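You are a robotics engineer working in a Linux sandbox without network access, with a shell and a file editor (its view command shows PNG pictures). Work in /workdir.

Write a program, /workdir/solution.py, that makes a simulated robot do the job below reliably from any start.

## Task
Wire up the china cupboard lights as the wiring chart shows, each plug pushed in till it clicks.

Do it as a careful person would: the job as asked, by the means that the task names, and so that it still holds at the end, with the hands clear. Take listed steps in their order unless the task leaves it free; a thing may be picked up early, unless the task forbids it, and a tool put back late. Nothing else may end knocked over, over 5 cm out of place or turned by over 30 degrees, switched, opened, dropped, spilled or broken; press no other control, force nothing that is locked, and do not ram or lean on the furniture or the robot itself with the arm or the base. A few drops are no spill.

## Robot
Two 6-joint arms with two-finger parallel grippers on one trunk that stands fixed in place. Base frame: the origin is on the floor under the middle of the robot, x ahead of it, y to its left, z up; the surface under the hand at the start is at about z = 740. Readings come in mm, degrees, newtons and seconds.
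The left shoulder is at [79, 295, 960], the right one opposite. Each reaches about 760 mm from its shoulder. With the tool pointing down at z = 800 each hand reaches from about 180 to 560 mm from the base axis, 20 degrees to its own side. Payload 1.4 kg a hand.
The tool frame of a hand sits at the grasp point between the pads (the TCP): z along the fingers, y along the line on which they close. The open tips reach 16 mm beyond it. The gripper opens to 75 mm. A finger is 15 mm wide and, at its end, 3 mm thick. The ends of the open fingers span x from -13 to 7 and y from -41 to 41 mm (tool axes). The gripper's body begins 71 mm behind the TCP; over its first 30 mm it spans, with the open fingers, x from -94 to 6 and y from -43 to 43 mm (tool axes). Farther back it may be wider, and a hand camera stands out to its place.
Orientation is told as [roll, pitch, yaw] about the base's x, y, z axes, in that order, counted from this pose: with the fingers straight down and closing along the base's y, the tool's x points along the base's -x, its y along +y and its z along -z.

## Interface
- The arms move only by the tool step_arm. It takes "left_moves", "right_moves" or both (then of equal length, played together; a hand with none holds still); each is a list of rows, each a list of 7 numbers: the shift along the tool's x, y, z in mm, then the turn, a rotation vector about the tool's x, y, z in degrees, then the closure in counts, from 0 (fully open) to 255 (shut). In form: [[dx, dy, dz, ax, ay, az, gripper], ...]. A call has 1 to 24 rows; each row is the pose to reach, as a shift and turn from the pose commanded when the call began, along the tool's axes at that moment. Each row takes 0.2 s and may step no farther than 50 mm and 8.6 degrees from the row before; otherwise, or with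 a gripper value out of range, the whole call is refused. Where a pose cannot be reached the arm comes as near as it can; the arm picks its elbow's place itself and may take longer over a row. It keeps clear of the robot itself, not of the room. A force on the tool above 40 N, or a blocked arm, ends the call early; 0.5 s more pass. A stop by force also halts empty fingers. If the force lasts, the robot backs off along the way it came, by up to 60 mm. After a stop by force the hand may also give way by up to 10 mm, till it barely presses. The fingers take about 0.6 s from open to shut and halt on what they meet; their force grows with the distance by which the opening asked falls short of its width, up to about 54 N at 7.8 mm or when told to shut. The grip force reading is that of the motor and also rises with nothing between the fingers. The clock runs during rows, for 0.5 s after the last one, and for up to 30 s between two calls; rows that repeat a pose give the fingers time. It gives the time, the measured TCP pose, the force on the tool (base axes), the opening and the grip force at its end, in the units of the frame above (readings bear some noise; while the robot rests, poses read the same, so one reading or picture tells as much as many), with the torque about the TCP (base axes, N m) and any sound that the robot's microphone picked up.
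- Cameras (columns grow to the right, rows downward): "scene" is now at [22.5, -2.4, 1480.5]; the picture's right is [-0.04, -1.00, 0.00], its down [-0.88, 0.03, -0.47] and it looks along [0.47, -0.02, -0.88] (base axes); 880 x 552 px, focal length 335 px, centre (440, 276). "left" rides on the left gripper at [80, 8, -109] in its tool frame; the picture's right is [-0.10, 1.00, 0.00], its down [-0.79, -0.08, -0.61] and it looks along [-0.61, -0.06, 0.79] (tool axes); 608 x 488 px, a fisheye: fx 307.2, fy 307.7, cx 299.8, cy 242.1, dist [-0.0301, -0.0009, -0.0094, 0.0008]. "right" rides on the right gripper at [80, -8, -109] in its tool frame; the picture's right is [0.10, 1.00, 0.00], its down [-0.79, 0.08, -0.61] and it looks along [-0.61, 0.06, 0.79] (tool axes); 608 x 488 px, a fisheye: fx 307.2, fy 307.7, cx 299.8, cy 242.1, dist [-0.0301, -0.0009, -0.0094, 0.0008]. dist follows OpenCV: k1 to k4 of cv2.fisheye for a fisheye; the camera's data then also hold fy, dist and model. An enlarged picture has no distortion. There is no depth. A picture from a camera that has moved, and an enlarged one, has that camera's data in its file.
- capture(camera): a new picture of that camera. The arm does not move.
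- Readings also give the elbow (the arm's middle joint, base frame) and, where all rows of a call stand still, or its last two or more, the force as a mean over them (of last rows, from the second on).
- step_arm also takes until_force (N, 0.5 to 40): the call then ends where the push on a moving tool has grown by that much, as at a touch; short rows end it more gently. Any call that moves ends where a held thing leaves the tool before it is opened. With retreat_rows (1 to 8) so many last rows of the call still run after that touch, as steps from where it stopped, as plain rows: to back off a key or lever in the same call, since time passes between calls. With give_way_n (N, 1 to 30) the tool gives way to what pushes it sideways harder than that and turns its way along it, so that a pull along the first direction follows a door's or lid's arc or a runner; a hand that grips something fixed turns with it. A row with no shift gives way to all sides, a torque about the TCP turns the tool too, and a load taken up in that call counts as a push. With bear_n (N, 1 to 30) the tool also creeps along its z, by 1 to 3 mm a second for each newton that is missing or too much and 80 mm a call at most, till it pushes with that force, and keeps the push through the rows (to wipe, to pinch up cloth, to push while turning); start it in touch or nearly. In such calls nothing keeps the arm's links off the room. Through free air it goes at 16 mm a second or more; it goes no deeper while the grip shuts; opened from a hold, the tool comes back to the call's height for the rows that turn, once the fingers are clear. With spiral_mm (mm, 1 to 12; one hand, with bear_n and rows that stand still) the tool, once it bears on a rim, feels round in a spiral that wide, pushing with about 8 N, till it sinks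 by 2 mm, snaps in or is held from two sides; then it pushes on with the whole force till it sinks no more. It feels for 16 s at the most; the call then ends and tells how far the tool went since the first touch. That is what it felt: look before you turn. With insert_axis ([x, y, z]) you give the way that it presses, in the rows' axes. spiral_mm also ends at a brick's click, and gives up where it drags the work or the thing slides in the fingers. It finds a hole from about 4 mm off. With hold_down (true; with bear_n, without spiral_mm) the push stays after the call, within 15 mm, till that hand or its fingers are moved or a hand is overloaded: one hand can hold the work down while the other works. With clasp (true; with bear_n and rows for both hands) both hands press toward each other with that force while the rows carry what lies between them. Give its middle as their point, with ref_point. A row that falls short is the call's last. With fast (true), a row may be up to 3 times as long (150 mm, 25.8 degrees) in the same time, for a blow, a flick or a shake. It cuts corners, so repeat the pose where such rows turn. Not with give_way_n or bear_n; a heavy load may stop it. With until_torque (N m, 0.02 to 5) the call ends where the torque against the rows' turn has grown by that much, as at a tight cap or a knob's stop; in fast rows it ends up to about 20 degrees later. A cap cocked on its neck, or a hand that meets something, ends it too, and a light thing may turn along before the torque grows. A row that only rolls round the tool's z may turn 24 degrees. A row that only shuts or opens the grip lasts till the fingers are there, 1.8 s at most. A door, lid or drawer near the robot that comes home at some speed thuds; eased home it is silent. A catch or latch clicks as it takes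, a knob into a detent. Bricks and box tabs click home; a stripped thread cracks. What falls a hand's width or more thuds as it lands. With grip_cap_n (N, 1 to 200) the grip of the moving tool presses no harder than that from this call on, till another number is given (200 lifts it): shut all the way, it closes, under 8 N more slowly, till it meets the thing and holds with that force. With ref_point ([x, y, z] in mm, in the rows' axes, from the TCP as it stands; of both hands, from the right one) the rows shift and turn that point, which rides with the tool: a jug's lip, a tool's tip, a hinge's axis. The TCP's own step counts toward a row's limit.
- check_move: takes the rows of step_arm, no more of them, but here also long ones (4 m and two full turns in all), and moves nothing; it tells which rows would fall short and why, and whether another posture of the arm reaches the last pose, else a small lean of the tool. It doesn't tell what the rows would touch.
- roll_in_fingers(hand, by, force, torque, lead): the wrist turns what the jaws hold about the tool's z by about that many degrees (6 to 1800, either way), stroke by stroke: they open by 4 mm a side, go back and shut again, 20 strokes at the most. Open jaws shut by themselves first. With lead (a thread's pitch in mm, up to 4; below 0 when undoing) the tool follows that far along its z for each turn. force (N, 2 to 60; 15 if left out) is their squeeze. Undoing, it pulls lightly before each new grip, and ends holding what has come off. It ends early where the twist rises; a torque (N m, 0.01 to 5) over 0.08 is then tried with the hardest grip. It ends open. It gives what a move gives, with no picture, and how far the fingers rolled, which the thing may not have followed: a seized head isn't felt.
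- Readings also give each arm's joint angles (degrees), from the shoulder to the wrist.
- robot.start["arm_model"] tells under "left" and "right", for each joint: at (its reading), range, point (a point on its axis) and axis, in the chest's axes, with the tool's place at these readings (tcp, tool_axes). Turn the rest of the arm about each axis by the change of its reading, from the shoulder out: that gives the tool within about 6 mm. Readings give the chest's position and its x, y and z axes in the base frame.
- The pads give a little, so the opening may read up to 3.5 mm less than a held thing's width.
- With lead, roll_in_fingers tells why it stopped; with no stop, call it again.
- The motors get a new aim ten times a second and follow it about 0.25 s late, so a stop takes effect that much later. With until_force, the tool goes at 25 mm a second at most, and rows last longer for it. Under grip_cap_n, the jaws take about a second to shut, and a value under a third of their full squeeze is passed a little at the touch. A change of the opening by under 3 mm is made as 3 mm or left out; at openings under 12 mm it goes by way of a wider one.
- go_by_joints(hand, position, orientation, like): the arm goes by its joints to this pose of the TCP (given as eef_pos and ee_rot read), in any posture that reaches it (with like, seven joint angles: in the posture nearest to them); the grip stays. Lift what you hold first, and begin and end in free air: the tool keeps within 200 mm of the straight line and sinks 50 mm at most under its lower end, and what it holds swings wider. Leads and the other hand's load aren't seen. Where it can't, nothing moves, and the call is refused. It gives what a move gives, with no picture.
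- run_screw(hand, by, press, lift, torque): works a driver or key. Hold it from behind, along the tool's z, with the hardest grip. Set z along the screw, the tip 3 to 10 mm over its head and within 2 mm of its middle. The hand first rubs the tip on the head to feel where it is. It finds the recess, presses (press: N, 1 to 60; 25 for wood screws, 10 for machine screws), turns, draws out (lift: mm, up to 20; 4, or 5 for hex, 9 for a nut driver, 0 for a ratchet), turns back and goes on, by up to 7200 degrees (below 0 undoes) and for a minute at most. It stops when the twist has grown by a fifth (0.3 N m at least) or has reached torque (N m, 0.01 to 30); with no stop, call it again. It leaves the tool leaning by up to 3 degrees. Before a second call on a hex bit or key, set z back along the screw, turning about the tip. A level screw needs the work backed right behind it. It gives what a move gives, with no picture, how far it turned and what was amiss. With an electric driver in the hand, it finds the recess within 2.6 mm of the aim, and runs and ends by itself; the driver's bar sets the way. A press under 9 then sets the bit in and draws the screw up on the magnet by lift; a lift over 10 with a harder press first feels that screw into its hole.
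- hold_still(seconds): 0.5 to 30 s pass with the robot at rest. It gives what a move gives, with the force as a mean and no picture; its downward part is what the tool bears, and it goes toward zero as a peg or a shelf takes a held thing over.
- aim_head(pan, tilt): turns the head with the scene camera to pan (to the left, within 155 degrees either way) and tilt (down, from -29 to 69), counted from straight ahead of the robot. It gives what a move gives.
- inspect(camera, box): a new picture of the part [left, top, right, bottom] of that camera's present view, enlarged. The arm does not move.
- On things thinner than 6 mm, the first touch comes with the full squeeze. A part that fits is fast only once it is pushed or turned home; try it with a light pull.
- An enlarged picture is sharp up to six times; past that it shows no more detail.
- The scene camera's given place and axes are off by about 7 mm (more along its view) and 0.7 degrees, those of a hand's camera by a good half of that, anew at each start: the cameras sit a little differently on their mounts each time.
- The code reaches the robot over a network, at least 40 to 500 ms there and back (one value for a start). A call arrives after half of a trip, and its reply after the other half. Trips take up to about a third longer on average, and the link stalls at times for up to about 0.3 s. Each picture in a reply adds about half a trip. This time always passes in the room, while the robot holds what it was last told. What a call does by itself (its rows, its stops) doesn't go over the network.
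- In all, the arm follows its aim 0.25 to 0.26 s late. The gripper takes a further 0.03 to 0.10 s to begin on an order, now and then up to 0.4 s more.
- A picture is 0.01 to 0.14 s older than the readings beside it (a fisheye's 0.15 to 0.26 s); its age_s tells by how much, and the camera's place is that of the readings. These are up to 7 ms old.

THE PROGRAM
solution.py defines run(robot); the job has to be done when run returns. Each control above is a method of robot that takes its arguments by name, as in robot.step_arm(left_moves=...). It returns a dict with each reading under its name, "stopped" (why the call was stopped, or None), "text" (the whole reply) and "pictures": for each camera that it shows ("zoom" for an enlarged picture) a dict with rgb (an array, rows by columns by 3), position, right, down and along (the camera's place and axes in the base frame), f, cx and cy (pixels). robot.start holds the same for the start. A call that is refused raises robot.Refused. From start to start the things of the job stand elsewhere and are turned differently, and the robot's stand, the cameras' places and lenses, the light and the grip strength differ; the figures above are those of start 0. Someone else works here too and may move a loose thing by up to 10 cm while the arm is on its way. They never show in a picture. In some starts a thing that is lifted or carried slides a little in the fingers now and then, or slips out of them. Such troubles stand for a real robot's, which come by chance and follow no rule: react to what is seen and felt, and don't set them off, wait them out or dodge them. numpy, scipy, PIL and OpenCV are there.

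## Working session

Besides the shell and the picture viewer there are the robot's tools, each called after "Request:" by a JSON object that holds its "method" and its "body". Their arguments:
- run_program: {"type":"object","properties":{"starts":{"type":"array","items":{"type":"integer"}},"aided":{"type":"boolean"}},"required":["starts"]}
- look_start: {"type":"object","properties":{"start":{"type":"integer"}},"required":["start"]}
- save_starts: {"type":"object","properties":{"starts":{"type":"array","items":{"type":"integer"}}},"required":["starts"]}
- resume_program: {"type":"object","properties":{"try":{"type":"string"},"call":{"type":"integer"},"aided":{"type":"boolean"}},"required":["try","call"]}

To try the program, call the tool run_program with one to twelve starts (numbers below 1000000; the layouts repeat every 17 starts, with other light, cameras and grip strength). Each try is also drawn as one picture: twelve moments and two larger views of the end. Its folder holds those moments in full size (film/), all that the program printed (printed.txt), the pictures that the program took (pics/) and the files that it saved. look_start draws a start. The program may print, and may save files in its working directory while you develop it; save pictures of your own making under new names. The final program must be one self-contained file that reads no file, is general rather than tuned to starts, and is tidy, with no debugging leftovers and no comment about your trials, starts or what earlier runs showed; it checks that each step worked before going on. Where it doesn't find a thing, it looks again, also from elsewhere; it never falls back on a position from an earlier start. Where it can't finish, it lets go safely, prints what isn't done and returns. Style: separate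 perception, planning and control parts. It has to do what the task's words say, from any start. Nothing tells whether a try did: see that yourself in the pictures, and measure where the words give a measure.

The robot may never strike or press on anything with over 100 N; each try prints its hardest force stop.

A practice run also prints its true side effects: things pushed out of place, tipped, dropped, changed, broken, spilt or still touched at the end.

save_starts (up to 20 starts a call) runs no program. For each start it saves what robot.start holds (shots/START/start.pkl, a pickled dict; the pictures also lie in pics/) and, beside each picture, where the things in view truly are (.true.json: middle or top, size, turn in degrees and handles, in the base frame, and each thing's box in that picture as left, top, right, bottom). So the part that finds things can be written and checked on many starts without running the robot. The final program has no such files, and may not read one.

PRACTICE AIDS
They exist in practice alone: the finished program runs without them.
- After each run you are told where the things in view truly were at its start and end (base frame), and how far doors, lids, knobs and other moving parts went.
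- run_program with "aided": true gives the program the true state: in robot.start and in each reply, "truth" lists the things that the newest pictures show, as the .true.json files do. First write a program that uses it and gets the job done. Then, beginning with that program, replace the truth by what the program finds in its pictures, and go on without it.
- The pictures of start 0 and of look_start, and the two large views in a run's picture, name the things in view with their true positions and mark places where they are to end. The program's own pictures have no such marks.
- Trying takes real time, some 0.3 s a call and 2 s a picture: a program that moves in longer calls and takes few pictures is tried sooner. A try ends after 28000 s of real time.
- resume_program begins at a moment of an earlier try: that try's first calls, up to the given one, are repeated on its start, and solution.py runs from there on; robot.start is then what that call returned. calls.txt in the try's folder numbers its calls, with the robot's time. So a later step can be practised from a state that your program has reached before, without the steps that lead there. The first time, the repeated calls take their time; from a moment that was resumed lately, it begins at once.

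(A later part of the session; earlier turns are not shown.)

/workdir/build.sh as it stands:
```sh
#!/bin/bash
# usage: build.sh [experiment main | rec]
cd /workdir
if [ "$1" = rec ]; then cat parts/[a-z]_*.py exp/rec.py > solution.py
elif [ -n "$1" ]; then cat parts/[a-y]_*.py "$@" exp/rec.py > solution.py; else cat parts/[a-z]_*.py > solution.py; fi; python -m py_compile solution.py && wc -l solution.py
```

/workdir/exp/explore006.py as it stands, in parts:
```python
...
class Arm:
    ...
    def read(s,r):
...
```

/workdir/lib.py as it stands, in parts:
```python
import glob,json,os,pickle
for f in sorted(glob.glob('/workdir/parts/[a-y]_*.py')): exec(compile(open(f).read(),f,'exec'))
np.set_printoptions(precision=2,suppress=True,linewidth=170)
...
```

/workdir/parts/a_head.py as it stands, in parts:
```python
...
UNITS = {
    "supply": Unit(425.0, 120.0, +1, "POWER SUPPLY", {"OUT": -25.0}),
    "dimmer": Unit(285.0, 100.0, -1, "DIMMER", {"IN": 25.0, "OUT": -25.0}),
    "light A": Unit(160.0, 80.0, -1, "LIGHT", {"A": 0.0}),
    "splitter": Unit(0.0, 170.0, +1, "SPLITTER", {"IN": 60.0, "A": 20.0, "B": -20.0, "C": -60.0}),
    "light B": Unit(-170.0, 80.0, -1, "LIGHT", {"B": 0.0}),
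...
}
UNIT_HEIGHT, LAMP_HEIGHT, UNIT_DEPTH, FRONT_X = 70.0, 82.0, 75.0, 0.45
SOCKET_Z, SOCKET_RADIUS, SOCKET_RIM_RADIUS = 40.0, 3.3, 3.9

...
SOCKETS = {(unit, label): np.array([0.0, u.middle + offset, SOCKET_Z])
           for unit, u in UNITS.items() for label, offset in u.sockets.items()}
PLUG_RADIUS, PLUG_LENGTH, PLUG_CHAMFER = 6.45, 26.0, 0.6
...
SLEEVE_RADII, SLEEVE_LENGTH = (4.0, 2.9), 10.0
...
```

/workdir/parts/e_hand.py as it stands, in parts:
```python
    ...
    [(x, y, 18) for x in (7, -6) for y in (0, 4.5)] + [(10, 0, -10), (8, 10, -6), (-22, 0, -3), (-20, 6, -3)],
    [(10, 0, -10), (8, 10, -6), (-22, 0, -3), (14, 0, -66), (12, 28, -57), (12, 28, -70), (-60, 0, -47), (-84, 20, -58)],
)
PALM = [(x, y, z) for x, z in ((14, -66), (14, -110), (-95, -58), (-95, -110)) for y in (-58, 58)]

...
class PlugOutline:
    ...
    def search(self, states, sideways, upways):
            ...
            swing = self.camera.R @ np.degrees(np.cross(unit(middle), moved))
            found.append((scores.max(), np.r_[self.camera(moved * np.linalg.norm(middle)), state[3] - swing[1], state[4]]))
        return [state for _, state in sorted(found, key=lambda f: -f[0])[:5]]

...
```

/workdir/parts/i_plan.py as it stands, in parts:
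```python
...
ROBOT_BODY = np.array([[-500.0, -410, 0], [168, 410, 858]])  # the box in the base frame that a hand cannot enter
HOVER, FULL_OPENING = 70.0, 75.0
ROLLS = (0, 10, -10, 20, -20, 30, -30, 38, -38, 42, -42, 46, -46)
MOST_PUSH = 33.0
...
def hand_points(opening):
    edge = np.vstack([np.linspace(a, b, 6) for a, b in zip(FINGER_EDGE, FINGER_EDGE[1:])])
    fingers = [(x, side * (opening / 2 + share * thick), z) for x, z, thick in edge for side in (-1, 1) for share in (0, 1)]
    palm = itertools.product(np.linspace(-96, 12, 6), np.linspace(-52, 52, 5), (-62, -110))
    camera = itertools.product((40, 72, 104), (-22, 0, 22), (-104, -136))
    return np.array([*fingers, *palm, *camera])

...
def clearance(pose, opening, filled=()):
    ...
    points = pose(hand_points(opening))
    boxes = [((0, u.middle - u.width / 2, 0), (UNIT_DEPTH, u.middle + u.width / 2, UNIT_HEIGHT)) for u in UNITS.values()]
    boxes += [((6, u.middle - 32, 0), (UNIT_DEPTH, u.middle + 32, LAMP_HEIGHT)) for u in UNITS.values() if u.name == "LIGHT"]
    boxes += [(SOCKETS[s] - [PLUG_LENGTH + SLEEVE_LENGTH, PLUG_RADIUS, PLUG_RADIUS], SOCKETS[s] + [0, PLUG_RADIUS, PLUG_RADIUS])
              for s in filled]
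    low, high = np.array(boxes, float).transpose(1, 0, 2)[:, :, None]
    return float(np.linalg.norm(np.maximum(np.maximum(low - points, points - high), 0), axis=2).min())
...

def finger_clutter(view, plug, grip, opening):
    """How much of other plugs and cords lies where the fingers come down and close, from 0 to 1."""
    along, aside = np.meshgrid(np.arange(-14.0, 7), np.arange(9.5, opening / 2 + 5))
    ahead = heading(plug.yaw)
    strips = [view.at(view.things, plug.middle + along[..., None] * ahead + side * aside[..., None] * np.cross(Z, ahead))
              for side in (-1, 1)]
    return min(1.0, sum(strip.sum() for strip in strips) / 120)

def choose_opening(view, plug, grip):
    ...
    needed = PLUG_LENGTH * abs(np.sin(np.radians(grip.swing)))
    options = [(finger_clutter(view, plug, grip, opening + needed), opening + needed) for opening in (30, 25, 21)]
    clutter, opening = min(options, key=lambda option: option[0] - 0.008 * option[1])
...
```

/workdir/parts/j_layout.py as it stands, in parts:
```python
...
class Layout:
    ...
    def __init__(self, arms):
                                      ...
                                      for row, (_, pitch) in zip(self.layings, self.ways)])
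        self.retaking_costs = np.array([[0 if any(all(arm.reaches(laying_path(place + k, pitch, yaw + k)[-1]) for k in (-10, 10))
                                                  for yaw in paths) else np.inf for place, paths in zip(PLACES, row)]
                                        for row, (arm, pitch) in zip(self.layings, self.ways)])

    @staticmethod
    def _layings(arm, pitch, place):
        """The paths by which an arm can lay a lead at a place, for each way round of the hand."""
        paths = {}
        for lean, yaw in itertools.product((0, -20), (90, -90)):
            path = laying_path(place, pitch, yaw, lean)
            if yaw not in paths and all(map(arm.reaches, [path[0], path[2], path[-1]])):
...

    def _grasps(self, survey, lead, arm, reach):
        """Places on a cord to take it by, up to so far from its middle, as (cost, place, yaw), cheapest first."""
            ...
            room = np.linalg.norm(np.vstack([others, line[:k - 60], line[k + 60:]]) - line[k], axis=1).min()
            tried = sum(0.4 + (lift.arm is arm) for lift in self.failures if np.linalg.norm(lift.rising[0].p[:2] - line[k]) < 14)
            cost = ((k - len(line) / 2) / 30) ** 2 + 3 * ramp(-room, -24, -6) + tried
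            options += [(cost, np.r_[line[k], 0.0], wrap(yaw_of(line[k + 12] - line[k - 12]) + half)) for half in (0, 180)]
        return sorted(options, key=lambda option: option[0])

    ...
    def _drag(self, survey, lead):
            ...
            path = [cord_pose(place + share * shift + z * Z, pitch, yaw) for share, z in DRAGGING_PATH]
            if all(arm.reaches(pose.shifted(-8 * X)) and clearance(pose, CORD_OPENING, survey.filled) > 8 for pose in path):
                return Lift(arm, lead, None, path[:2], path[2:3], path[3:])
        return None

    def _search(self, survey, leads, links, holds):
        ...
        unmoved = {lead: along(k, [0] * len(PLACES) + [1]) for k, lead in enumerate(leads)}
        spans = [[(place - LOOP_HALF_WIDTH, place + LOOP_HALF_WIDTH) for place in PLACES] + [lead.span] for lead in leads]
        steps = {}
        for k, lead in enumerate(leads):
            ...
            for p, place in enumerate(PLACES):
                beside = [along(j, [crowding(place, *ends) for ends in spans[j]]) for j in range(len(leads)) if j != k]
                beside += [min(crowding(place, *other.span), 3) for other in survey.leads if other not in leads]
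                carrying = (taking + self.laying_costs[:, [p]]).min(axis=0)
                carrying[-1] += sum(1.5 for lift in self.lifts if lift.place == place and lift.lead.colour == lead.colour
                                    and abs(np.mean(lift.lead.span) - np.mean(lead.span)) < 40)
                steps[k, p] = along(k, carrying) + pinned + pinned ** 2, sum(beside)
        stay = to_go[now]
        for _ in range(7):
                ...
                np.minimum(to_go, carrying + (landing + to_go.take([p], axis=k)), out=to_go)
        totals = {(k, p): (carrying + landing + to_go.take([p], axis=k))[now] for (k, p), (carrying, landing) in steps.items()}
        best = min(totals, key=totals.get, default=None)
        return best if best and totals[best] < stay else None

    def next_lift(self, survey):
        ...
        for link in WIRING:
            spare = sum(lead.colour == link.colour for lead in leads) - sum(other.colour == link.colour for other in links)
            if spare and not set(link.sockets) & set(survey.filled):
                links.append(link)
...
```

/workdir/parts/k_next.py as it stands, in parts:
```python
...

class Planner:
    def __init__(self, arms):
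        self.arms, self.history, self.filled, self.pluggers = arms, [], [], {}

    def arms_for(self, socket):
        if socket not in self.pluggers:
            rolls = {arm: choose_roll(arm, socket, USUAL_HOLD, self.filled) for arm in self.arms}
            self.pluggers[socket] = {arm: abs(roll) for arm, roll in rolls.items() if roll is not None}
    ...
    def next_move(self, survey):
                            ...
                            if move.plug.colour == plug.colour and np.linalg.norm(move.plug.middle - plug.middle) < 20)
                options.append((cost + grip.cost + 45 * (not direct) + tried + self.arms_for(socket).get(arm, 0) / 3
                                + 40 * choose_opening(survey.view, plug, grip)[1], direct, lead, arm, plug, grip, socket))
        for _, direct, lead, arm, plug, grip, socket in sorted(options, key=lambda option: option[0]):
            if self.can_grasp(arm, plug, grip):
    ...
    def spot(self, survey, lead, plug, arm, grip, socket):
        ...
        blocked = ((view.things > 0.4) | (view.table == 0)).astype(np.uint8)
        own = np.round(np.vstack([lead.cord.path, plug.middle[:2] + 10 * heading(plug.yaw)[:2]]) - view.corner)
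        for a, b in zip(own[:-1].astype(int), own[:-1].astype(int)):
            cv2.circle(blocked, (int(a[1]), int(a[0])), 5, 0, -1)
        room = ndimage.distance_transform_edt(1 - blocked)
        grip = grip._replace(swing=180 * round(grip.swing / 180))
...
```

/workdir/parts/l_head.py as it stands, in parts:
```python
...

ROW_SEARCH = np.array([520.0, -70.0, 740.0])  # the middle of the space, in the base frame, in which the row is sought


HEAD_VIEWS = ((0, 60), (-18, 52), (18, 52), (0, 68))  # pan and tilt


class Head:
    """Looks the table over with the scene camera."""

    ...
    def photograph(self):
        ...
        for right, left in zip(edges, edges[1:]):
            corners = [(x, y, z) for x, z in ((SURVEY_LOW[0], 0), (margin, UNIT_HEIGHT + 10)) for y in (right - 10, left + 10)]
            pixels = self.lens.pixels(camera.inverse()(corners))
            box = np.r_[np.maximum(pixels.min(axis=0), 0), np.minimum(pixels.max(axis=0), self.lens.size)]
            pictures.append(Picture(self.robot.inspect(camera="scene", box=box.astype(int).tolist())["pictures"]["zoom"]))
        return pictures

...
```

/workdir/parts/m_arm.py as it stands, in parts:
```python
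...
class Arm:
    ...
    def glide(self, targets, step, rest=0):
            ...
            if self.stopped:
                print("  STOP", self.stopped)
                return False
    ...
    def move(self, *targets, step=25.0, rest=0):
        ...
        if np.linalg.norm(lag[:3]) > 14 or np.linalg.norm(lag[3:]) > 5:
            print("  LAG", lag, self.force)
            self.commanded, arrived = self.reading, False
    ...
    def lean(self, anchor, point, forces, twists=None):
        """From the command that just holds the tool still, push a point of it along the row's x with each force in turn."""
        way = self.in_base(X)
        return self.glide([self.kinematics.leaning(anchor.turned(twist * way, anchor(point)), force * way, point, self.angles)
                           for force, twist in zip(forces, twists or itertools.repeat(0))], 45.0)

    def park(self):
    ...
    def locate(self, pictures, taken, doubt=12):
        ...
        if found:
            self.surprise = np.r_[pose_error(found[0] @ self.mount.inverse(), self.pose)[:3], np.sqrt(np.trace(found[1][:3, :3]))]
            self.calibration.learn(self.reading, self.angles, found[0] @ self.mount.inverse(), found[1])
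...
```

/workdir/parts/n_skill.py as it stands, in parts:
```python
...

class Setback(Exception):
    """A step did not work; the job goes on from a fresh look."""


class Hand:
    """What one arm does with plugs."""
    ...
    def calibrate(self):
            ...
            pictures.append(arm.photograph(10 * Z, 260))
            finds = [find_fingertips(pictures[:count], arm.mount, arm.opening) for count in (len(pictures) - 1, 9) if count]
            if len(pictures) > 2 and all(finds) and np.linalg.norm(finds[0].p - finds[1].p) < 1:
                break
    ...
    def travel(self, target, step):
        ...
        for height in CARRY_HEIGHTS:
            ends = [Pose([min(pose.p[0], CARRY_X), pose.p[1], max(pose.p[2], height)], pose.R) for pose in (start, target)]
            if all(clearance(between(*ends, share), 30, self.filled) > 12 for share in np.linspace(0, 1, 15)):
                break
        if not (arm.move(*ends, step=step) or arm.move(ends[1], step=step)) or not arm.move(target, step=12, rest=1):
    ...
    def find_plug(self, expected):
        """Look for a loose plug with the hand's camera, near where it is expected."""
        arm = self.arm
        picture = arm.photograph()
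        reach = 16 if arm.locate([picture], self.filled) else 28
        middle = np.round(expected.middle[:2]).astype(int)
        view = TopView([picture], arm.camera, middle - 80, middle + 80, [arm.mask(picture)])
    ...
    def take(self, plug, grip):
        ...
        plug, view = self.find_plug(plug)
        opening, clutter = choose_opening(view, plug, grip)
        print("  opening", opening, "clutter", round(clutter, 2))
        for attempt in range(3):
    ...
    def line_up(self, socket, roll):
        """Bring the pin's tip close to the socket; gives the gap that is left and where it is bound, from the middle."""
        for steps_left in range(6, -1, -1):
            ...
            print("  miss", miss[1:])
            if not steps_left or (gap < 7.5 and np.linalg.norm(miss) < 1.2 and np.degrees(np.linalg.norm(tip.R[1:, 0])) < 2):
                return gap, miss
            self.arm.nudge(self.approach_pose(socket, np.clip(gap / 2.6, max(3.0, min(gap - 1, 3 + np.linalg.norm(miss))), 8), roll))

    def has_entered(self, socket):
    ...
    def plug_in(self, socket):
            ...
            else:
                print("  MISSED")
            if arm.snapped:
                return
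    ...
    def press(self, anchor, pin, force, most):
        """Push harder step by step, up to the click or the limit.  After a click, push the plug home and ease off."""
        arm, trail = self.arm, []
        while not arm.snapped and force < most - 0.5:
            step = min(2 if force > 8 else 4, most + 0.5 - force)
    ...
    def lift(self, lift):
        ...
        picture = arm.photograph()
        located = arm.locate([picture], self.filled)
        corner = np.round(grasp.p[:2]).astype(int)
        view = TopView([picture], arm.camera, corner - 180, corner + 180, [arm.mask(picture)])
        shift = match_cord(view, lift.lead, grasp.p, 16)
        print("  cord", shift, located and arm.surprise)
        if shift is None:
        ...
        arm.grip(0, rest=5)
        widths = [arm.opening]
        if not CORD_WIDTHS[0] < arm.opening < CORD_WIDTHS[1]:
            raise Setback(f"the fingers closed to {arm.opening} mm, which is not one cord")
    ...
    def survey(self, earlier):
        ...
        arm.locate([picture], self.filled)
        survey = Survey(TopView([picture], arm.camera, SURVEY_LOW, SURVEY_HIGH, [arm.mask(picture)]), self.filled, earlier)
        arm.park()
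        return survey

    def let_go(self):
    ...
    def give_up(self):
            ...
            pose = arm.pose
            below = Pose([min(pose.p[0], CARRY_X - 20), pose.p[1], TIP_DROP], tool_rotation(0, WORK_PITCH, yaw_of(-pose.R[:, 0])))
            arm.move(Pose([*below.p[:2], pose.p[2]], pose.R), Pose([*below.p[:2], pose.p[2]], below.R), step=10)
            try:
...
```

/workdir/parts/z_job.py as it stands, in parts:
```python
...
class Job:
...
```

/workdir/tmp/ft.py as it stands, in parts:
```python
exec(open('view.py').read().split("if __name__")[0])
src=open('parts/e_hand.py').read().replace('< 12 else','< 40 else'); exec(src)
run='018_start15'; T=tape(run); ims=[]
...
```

```bash
cd /workdir && cat > tmp/edit1.py <<'E'
import re
def sub(f,a,b,n=1):
    p='/workdir/parts/'+f; s=open(p).read()
    assert s.count(a)>=1,(f,a)
    assert n==0 or s.count(a)==n,(f,a,s.count(a))
    open(p,'w').write(s.replace(a,b))
# ---- e_hand
sub('e_hand.py','''    [(10, 0, -10), (8, 10, -6), (-22, 0, -3), (14, 0, -66), (12, 28, -57), (12, 28, -70), (-60, 0, -47), (-84, 20, -58)],
''','''    [(10, 0, -10), (8, 10, -6), (-22, 0, -3), (14, 0, -66), (12, 28, -57), (12, 28, -70),
     (-60, 0, -47), (-84, 20, -58)],
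''')
sub('e_hand.py','''            found.append((scores.max(), np.r_[self.camera(moved * np.linalg.norm(middle)), state[3] - swing[1], state[4]]))
''','''            place = self.camera(moved * np.linalg.norm(middle))
            found.append((scores.max(), np.r_[place, state[3] - swing[1], state[4]]))
''')
# ---- i_plan
sub('i_plan.py','''    fingers = [(x, side * (opening / 2 + share * thick), z) for x, z, thick in edge for side in (-1, 1) for share in (0, 1)]
''','''    fingers = [(x, side * (opening / 2 + share * thick), z)
               for x, z, thick in edge for side in (-1, 1) for share in (0, 1)]
''')
sub('i_plan.py','''    boxes = [((0, u.middle - u.width / 2, 0), (UNIT_DEPTH, u.middle + u.width / 2, UNIT_HEIGHT)) for u in UNITS.values()]
    boxes += [((6, u.middle - 32, 0), (UNIT_DEPTH, u.middle + 32, LAMP_HEIGHT)) for u in UNITS.values() if u.name == "LIGHT"]
    boxes += [(SOCKETS[s] - [PLUG_LENGTH + SLEEVE_LENGTH, PLUG_RADIUS, PLUG_RADIUS], SOCKETS[s] + [0, PLUG_RADIUS, PLUG_RADIUS])
              for s in filled]
''','''    girth = np.array([0, PLUG_RADIUS, PLUG_RADIUS])
    boxes = UNIT_BOXES + [(SOCKETS[s] - (PLUG_LENGTH + SLEEVE_LENGTH) * X - girth, SOCKETS[s] + girth) for s in filled]
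''')
sub('i_plan.py','''HOVER, FULL_OPENING = 70.0, 75.0
''','''UNIT_BOXES = [((0, u.middle - u.width / 2, 0), (UNIT_DEPTH, u.middle + u.width / 2, UNIT_HEIGHT))
              for u in UNITS.values()]
UNIT_BOXES += [((6, u.middle - LAMP_RADIUS, 0), (UNIT_DEPTH, u.middle + LAMP_RADIUS, LAMP_HEIGHT))
               for u in UNITS.values() if u.name == "LIGHT"]
HOVER, FULL_OPENING = 70.0, 75.0
''')
sub('a_head.py','''UNIT_HEIGHT, LAMP_HEIGHT, UNIT_DEPTH, FRONT_X = 70.0, 82.0, 75.0, 0.45
''','''UNIT_HEIGHT, UNIT_DEPTH, FRONT_X = 70.0, 75.0, 0.45
LAMP_HEIGHT, LAMP_RADIUS = 82.0, 32.0
''')
sub('i_plan.py','''def finger_clutter(view, plug, grip, opening):''','''def finger_clutter(view, plug, opening):''')
sub('i_plan.py','''    ahead = heading(plug.yaw)
    strips = [view.at(view.things, plug.middle + along[..., None] * ahead + side * aside[..., None] * np.cross(Z, ahead))
              for side in (-1, 1)]
''','''    ahead, left = heading(plug.yaw), heading(plug.yaw + 90)
    strips = [view.at(view.things, plug.middle + along[..., None] * ahead + side * aside[..., None] * left)
              for side in (-1, 1)]
''')
sub('i_plan.py','finger_clutter(view, plug, grip, opening + needed)','finger_clutter(view, plug, opening + needed)')
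# ---- j_layout
sub('j_layout.py','''        self.retaking_costs = np.array([[0 if any(all(arm.reaches(laying_path(place + k, pitch, yaw + k)[-1]) for k in (-10, 10))
                                                  for yaw in paths) else np.inf for place, paths in zip(PLACES, row)]
                                        for row, (arm, pitch) in zip(self.layings, self.ways)])
''','''        self.retaking_costs = np.array([[0 if any(self._retakes(*way, place, yaw) for yaw in paths) else np.inf
                                         for place, paths in zip(PLACES, row)]
                                        for row, way in zip(self.layings, self.ways)])
''')
sub('j_layout.py','''    def _grasps(self, survey, lead, arm, reach):''','''    @staticmethod
    def _retakes(arm, pitch, place, yaw):
        """Whether an arm can pick up a lead again that lies about where it would lay it."""
        return all(arm.reaches(laying_path(place + off, pitch, yaw + off)[-1]) for off in (-10, 10))

    def _grasps(self, survey, lead, arm, reach):''')
sub('j_layout.py','''            tried = sum(0.4 + (lift.arm is arm) for lift in self.failures if np.linalg.norm(lift.rising[0].p[:2] - line[k]) < 14)
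''','''            tried = sum(0.4 + (lift.arm is arm) for lift in self.failures
                        if np.linalg.norm(lift.rising[0].p[:2] - line[k]) < 14)
''')
sub('j_layout.py','''            options += [(cost, np.r_[line[k], 0.0], wrap(yaw_of(line[k + 12] - line[k - 12]) + half)) for half in (0, 180)]
''','''            yaw = yaw_of(line[k + 12] - line[k - 12])
            options += [(cost, np.r_[line[k], 0.0], wrap(yaw + half)) for half in (0, 180)]
''')
sub('j_layout.py','''            if all(arm.reaches(pose.shifted(-8 * X)) and clearance(pose, CORD_OPENING, survey.filled) > 8 for pose in path):
''','''            if all(arm.reaches(pose.shifted(-8 * X)) and clearance(pose, CORD_OPENING, survey.filled) > 8
                   for pose in path):
''')
sub('j_layout.py','''        spans = [[(place - LOOP_HALF_WIDTH, place + LOOP_HALF_WIDTH) for place in PLACES] + [lead.span] for lead in leads]
''','''        loops = [(place - LOOP_HALF_WIDTH, place + LOOP_HALF_WIDTH) for place in PLACES]
''')
sub('j_layout.py','''                beside = [along(j, [crowding(place, *ends) for ends in spans[j]]) for j in range(len(leads)) if j != k]
''','''                beside = [along(j, [crowding(place, *span) for span in loops + [other.span]])
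                          for j, other in enumerate(leads) if j != k]
''')
sub('j_layout.py','''                carrying[-1] += sum(1.5 for lift in self.lifts if lift.place == place and lift.lead.colour == lead.colour
                                    and abs(np.mean(lift.lead.span) - np.mean(lead.span)) < 40)
''','''                carrying[-1] += sum(1.5 for lift in self.lifts
                                    if lift.place == place and lift.lead.colour == lead.colour
                                    and abs(np.mean(lift.lead.span) - np.mean(lead.span)) < 40)
''')
sub('j_layout.py','''        totals = {(k, p): (carrying + landing + to_go.take([p], axis=k))[now] for (k, p), (carrying, landing) in steps.items()}
''','''        totals = {(k, p): (carrying + landing + to_go.take([p], axis=k))[now]
                  for (k, p), (carrying, landing) in steps.items()}
''')
sub('j_layout.py','''            spare = sum(lead.colour == link.colour for lead in leads) - sum(other.colour == link.colour for other in links)
''','''            spare = [lead.colour for lead in leads].count(link.colour) - [l.colour for l in links].count(link.colour)
'''.replace('[l.colour for l in links]','[it.colour for it in links]'))
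# ---- k_next
sub('k_next.py','''                options.append((cost + grip.cost + 45 * (not direct) + tried + self.arms_for(socket).get(arm, 0) / 3
                                + 40 * choose_opening(survey.view, plug, grip)[1], direct, lead, arm, plug, grip, socket))
''','''                effort = grip.cost + 45 * (not direct) + self.arms_for(socket).get(arm, 0) / 3
                clutter = choose_opening(survey.view, plug, grip)[1]
                options.append((cost + effort + tried + 40 * clutter, direct, lead, arm, plug, grip, socket))
''')
sub('k_next.py','''        for a, b in zip(own[:-1].astype(int), own[:-1].astype(int)):
            cv2.circle(blocked, (int(a[1]), int(a[0])), 5, 0, -1)
''','''        for row, column in np.round(lead.line - view.corner).astype(int).tolist():
            cv2.circle(blocked, (column, row), 5, 0, -1)
''')
sub('k_next.py','''        own = np.round(np.vstack([lead.cord.path, plug.middle[:2] + 10 * heading(plug.yaw)[:2]]) - view.corner)
''','')
sub('k_next.py','''class Planner:
    def __init__''','''class Planner:
    """Chooses the plug to take next, the arm and the grip, and remembers what was tried."""

    def __init__''')
sub('k_next.py','''    def arms_for(self, socket):
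''','''    def arms_for(self, socket):
        """The arms that can put a plug in a socket, each with the roll that it needs."""
''')
# ---- l_head
sub('l_head.py','''ROW_SEARCH = np.array([520.0, -70.0, 740.0])  # the middle of the space, in the base frame, in which the row is sought


HEAD_VIEWS = ((0, 60), (-18, 52), (18, 52), (0, 68))  # pan and tilt

''','''ROW_SEARCH = np.array([520.0, -70.0, 740.0])  # the middle of the space, in the base frame, in which the row is sought
HEAD_VIEWS = ((0, 60), (-18, 52), (18, 52), (0, 68))  # pan and tilt


class Setback(Exception):
    """A step did not work; the job goes on from a fresh look."""

''')
sub('n_skill.py','''class Setback(Exception):
    """A step did not work; the job goes on from a fresh look."""


''','')
sub('l_head.py','''            corners = [(x, y, z) for x, z in ((SURVEY_LOW[0], 0), (margin, UNIT_HEIGHT + 10)) for y in (right - 10, left + 10)]
''','''            corners = [(x, y, z) for x, z in ((SURVEY_LOW[0], 0), (margin, UNIT_HEIGHT + 10))
                       for y in (right - 10, left + 10)]
''')
sub('l_head.py','''            pictures.append(Picture(self.robot.inspect(camera="scene", box=box.astype(int).tolist())["pictures"]["zoom"]))
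''','''            reply = self.robot.inspect(camera="scene", box=box.astype(int).tolist())
            pictures.append(Picture(reply["pictures"]["zoom"]))
''')
# ---- m_arm
sub('m_arm.py','''        """From the command that just holds the tool still, push a point of it along the row's x with each force in turn."""
        way = self.in_base(X)
        return self.glide([self.kinematics.leaning(anchor.turned(twist * way, anchor(point)), force * way, point, self.angles)
                           for force, twist in zip(forces, twists or itertools.repeat(0))], 45.0)
''','''        """From the command that just holds the tool still, push a point of it along x with each force in turn."""
        way = self.in_base(X)
        poses = [anchor.turned(twist * way, anchor(point)) for twist in twists or [0] * len(forces)]
        return self.glide([self.kinematics.leaning(pose, force * way, point, self.angles)
                           for pose, force in zip(poses, forces)], 45.0)
''')
sub('m_arm.py','''np.sqrt(np.trace(found[1][:3, :3]))]''','''np.sqrt(np.trace(found[1][:3, :3]))]  # DBG''')
sub('m_arm.py','''print("  STOP", self.stopped)''','''print("  STOP", self.stopped)  # DBG''')
sub('m_arm.py','''print("  LAG", lag, self.force)''','''print("  LAG", lag, self.force)  # DBG''')
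# ---- n_skill
sub('n_skill.py','''            finds = [find_fingertips(pictures[:count], arm.mount, arm.opening) for count in (len(pictures) - 1, 9) if count]
''','''            finds = [find_fingertips(some, arm.mount, arm.opening) for some in (pictures[:-1], pictures) if some]
''')
sub('n_skill.py','''            ends = [Pose([min(pose.p[0], CARRY_X), pose.p[1], max(pose.p[2], height)], pose.R) for pose in (start, target)]
''','''            ends = [Pose([min(pose.p[0], CARRY_X), pose.p[1], max(pose.p[2], height)], pose.R)
                    for pose in (start, target)]
''')
sub('n_skill.py','''        """Bring the pin's tip close to the socket; gives the gap that is left and where it is bound, from the middle."""''',
 '''        """Bring the pin's tip close to the socket; gives the gap that is left and by how much it would miss."""''')
sub('n_skill.py','''            if not steps_left or (gap < 7.5 and np.linalg.norm(miss) < 1.2 and np.degrees(np.linalg.norm(tip.R[1:, 0])) < 2):
                return gap, miss
            self.arm.nudge(self.approach_pose(socket, np.clip(gap / 2.6, max(3.0, min(gap - 1, 3 + np.linalg.norm(miss))), 8), roll))
''','''            slant = np.degrees(np.linalg.norm(tip.R[1:, 0]))
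            if not steps_left or (gap < 7.5 and np.linalg.norm(miss) < 1.2 and slant < 2):
                return gap, miss
            least_gap = max(3.0, min(gap - 1, 3 + np.linalg.norm(miss)))
            self.arm.nudge(self.approach_pose(socket, np.clip(gap / 2.6, least_gap, 8), roll))
''')
sub('n_skill.py','''        survey = Survey(TopView([picture], arm.camera, SURVEY_LOW, SURVEY_HIGH, [arm.mask(picture)]), self.filled, earlier)
        arm.park()
        return survey
''','''        view = TopView([picture], arm.camera, SURVEY_LOW, SURVEY_HIGH, [arm.mask(picture)])
        arm.park()
        return Survey(view, self.filled, earlier)
''')
sub('n_skill.py','''            below = Pose([min(pose.p[0], CARRY_X - 20), pose.p[1], TIP_DROP], tool_rotation(0, WORK_PITCH, yaw_of(-pose.R[:, 0])))
''','''            level = tool_rotation(0, WORK_PITCH, yaw_of(-pose.R[:, 0]))
            below = Pose([min(pose.p[0], CARRY_X - 20), pose.p[1], TIP_DROP], level)
''')
sub('n_skill.py','''        arm, trail = self.arm, []
''','''        arm = self.arm
        trail = []  # DBG
''')
sub('n_skill.py','''        located = arm.locate([picture], self.filled)
''','''        arm.locate([picture], self.filled)
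''')
sub('n_skill.py','located and arm.surprise','getattr(arm, "surprise", 0)')
sub('n_skill.py','''        widths = [arm.opening]
''','''        widths = [arm.opening]  # DBG
''')
sub('n_skill.py','''            else:
                print("  MISSED")''','''            else:  # DBG
                print("  MISSED")''')
for f in ('n_skill.py','z_job.py'):
    p='/workdir/parts/'+f; out=[]
    for l in open(p).read().split('\n'):
        if re.match(r'\s*(print\((arm.side|"  |"SURVEY|"LIFT|"MOVE)|trail\.append|widths\.append|survey = self\.survey$)',l): l+='  # DBG'
        out.append(l)
    open(p,'w').write('\n'.join(out))
E
python tmp/edit1.py && cat > build.py <<'E'
import glob,sys,re,ast
mode=sys.argv[1:] 
files=sorted(glob.glob('/workdir/parts/[a-z]_*.py'))
if mode and mode[0]!='rec': files=files[:-1]
text='\n\n\n'.join(open(f).read().strip('\n') for f in files)+'\n'
if not mode: text=''.join(l for l in text.splitlines(True) if not l.rstrip().endswith('# DBG'))
else:
    for f in (mode if mode[0]!='rec' else [])+['/workdir/exp/rec.py']+(mode[1:] if mode[0]=='rec' else []): text+='\n'+open(f).read()
ast.parse(text); open('/workdir/solution.py','w').write(text); print(text.count('\n'),'lines')
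if not mode:
    for k,l in enumerate(text.split('\n'),1):
        if len(l)>120 or 'print(' in l: print(k,len(l),l.strip()[:110])
    names=re.findall(r'[A-Za-z_]\w*',text)
    from collections import Counter
    c=Counter(names); tree=ast.parse(text); d=set()
    for n in ast.walk(tree):
        if isinstance(n,(ast.FunctionDef,ast.ClassDef)): d.add(n.name)
        if isinstance(n,ast.Name) and isinstance(n.ctx,ast.Store): d.add(n.id)
        if isinstance(n,ast.Attribute) and isinstance(n.ctx,ast.Store): d.add(n.attr)
        if isinstance(n,ast.arg): d.add(n.arg)
        if isinstance(n,ast.alias): d.add(n.asname or n.name)
    print('used once:',[n for n in d if c[n]==1])
    for fn in ast.walk(tree):
        if isinstance(fn,ast.FunctionDef):
            st={n.id for n in ast.walk(fn) if isinstance(n,ast.Name) and isinstance(n.ctx,ast.Store)}|{a.arg for a in fn.args.args}
            ld={n.id for n in ast.walk(fn) if isinstance(n,ast.Name) and isinstance(n.ctx,ast.Load)}
            if st-ld-{'_','self'}: print('unused in',fn.name,st-ld-{'_','self'})
E
printf '#!/bin/bash\ncd /workdir && python build.py "$@"\n' > build.sh && ./build.sh; cat lib.py | head -20
```

```text
1884 lines
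1834 54 print("The plug has come out of", *socket)
1868 42 print("Setback:", setback)
1875 118 print("Not done: no plug has clicked into " + ", ".join(empty) if empty else "All ten plugs have clicked in.")
1883 34 print("Stopped:", setback)
used once: ['__matmul__', 'run', '__call__']
unused in take {'clutter'}
import glob,json,os,pickle
for f in sorted(glob.glob('/workdir/parts/[a-y]_*.py')): exec(compile(open(f).read(),f,'exec'))
np.set_printoptions(precision=2,suppress=True,linewidth=170)
def P(path):
    d=json.load(open(path[:-4]+'.json')); d['rgb']=np.array(Image.open(path).convert('RGB')); return Picture(d)
def save(a,f='tmp/a.png'): Image.fromarray(np.clip(a,0,255).astype(np.uint8)).save(f)
def unpick(d):
    p=Picture.__new__(Picture); p.__dict__.update(d); p.rgb=p.rgb.astype(np.float32); return p
def log(path):
    L=pickle.load(open(path,'rb'))
    for e in L:
        if 'pics' in e: e['pics']=[unpick(p) for p in e['pics']]
        for k in ('mount','pose','cmd','read'):
            if k in e: e[k]=Pose(*e[k])
    return L
def tile(ims,cols):
    H=max(i.shape[0] for i in ims);W=max(i.shape[1] for i in ims)
    ims=[np.pad(i,((0,H-i.shape[0]),(0,W-i.shape[1]),(0,0))) for i in ims]; ims+=[ims[0]*0]*(-len(ims)%cols)
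    return np.vstack([np.hstack(ims[k:k+cols]) for k in range(0,len(ims),cols)])
```

```bash
cd /workdir && python - <<'E'
p='parts/n_skill.py'; s=open(p).read()
s=s.replace('opening, clutter = choose_opening(view, plug, grip)','opening, _ = choose_opening(view, plug, grip)').replace('print("  opening", opening, "clutter", round(clutter, 2))','print("  opening", choose_opening(view, plug, grip))')
open(p,'w').write(s)
E
./build.sh && ./build.sh rec
```

```text
1884 lines
1834 54 print("The plug has come out of", *socket)
1868 42 print("Setback:", setback)
1875 118 print("Not done: no plug has clicked into " + ", ".join(empty) if empty else "All ten plugs have clicked in.")
1883 34 print("Stopped:", setback)
used once: ['__call__', 'run', '__matmul__']
1958 lines
```

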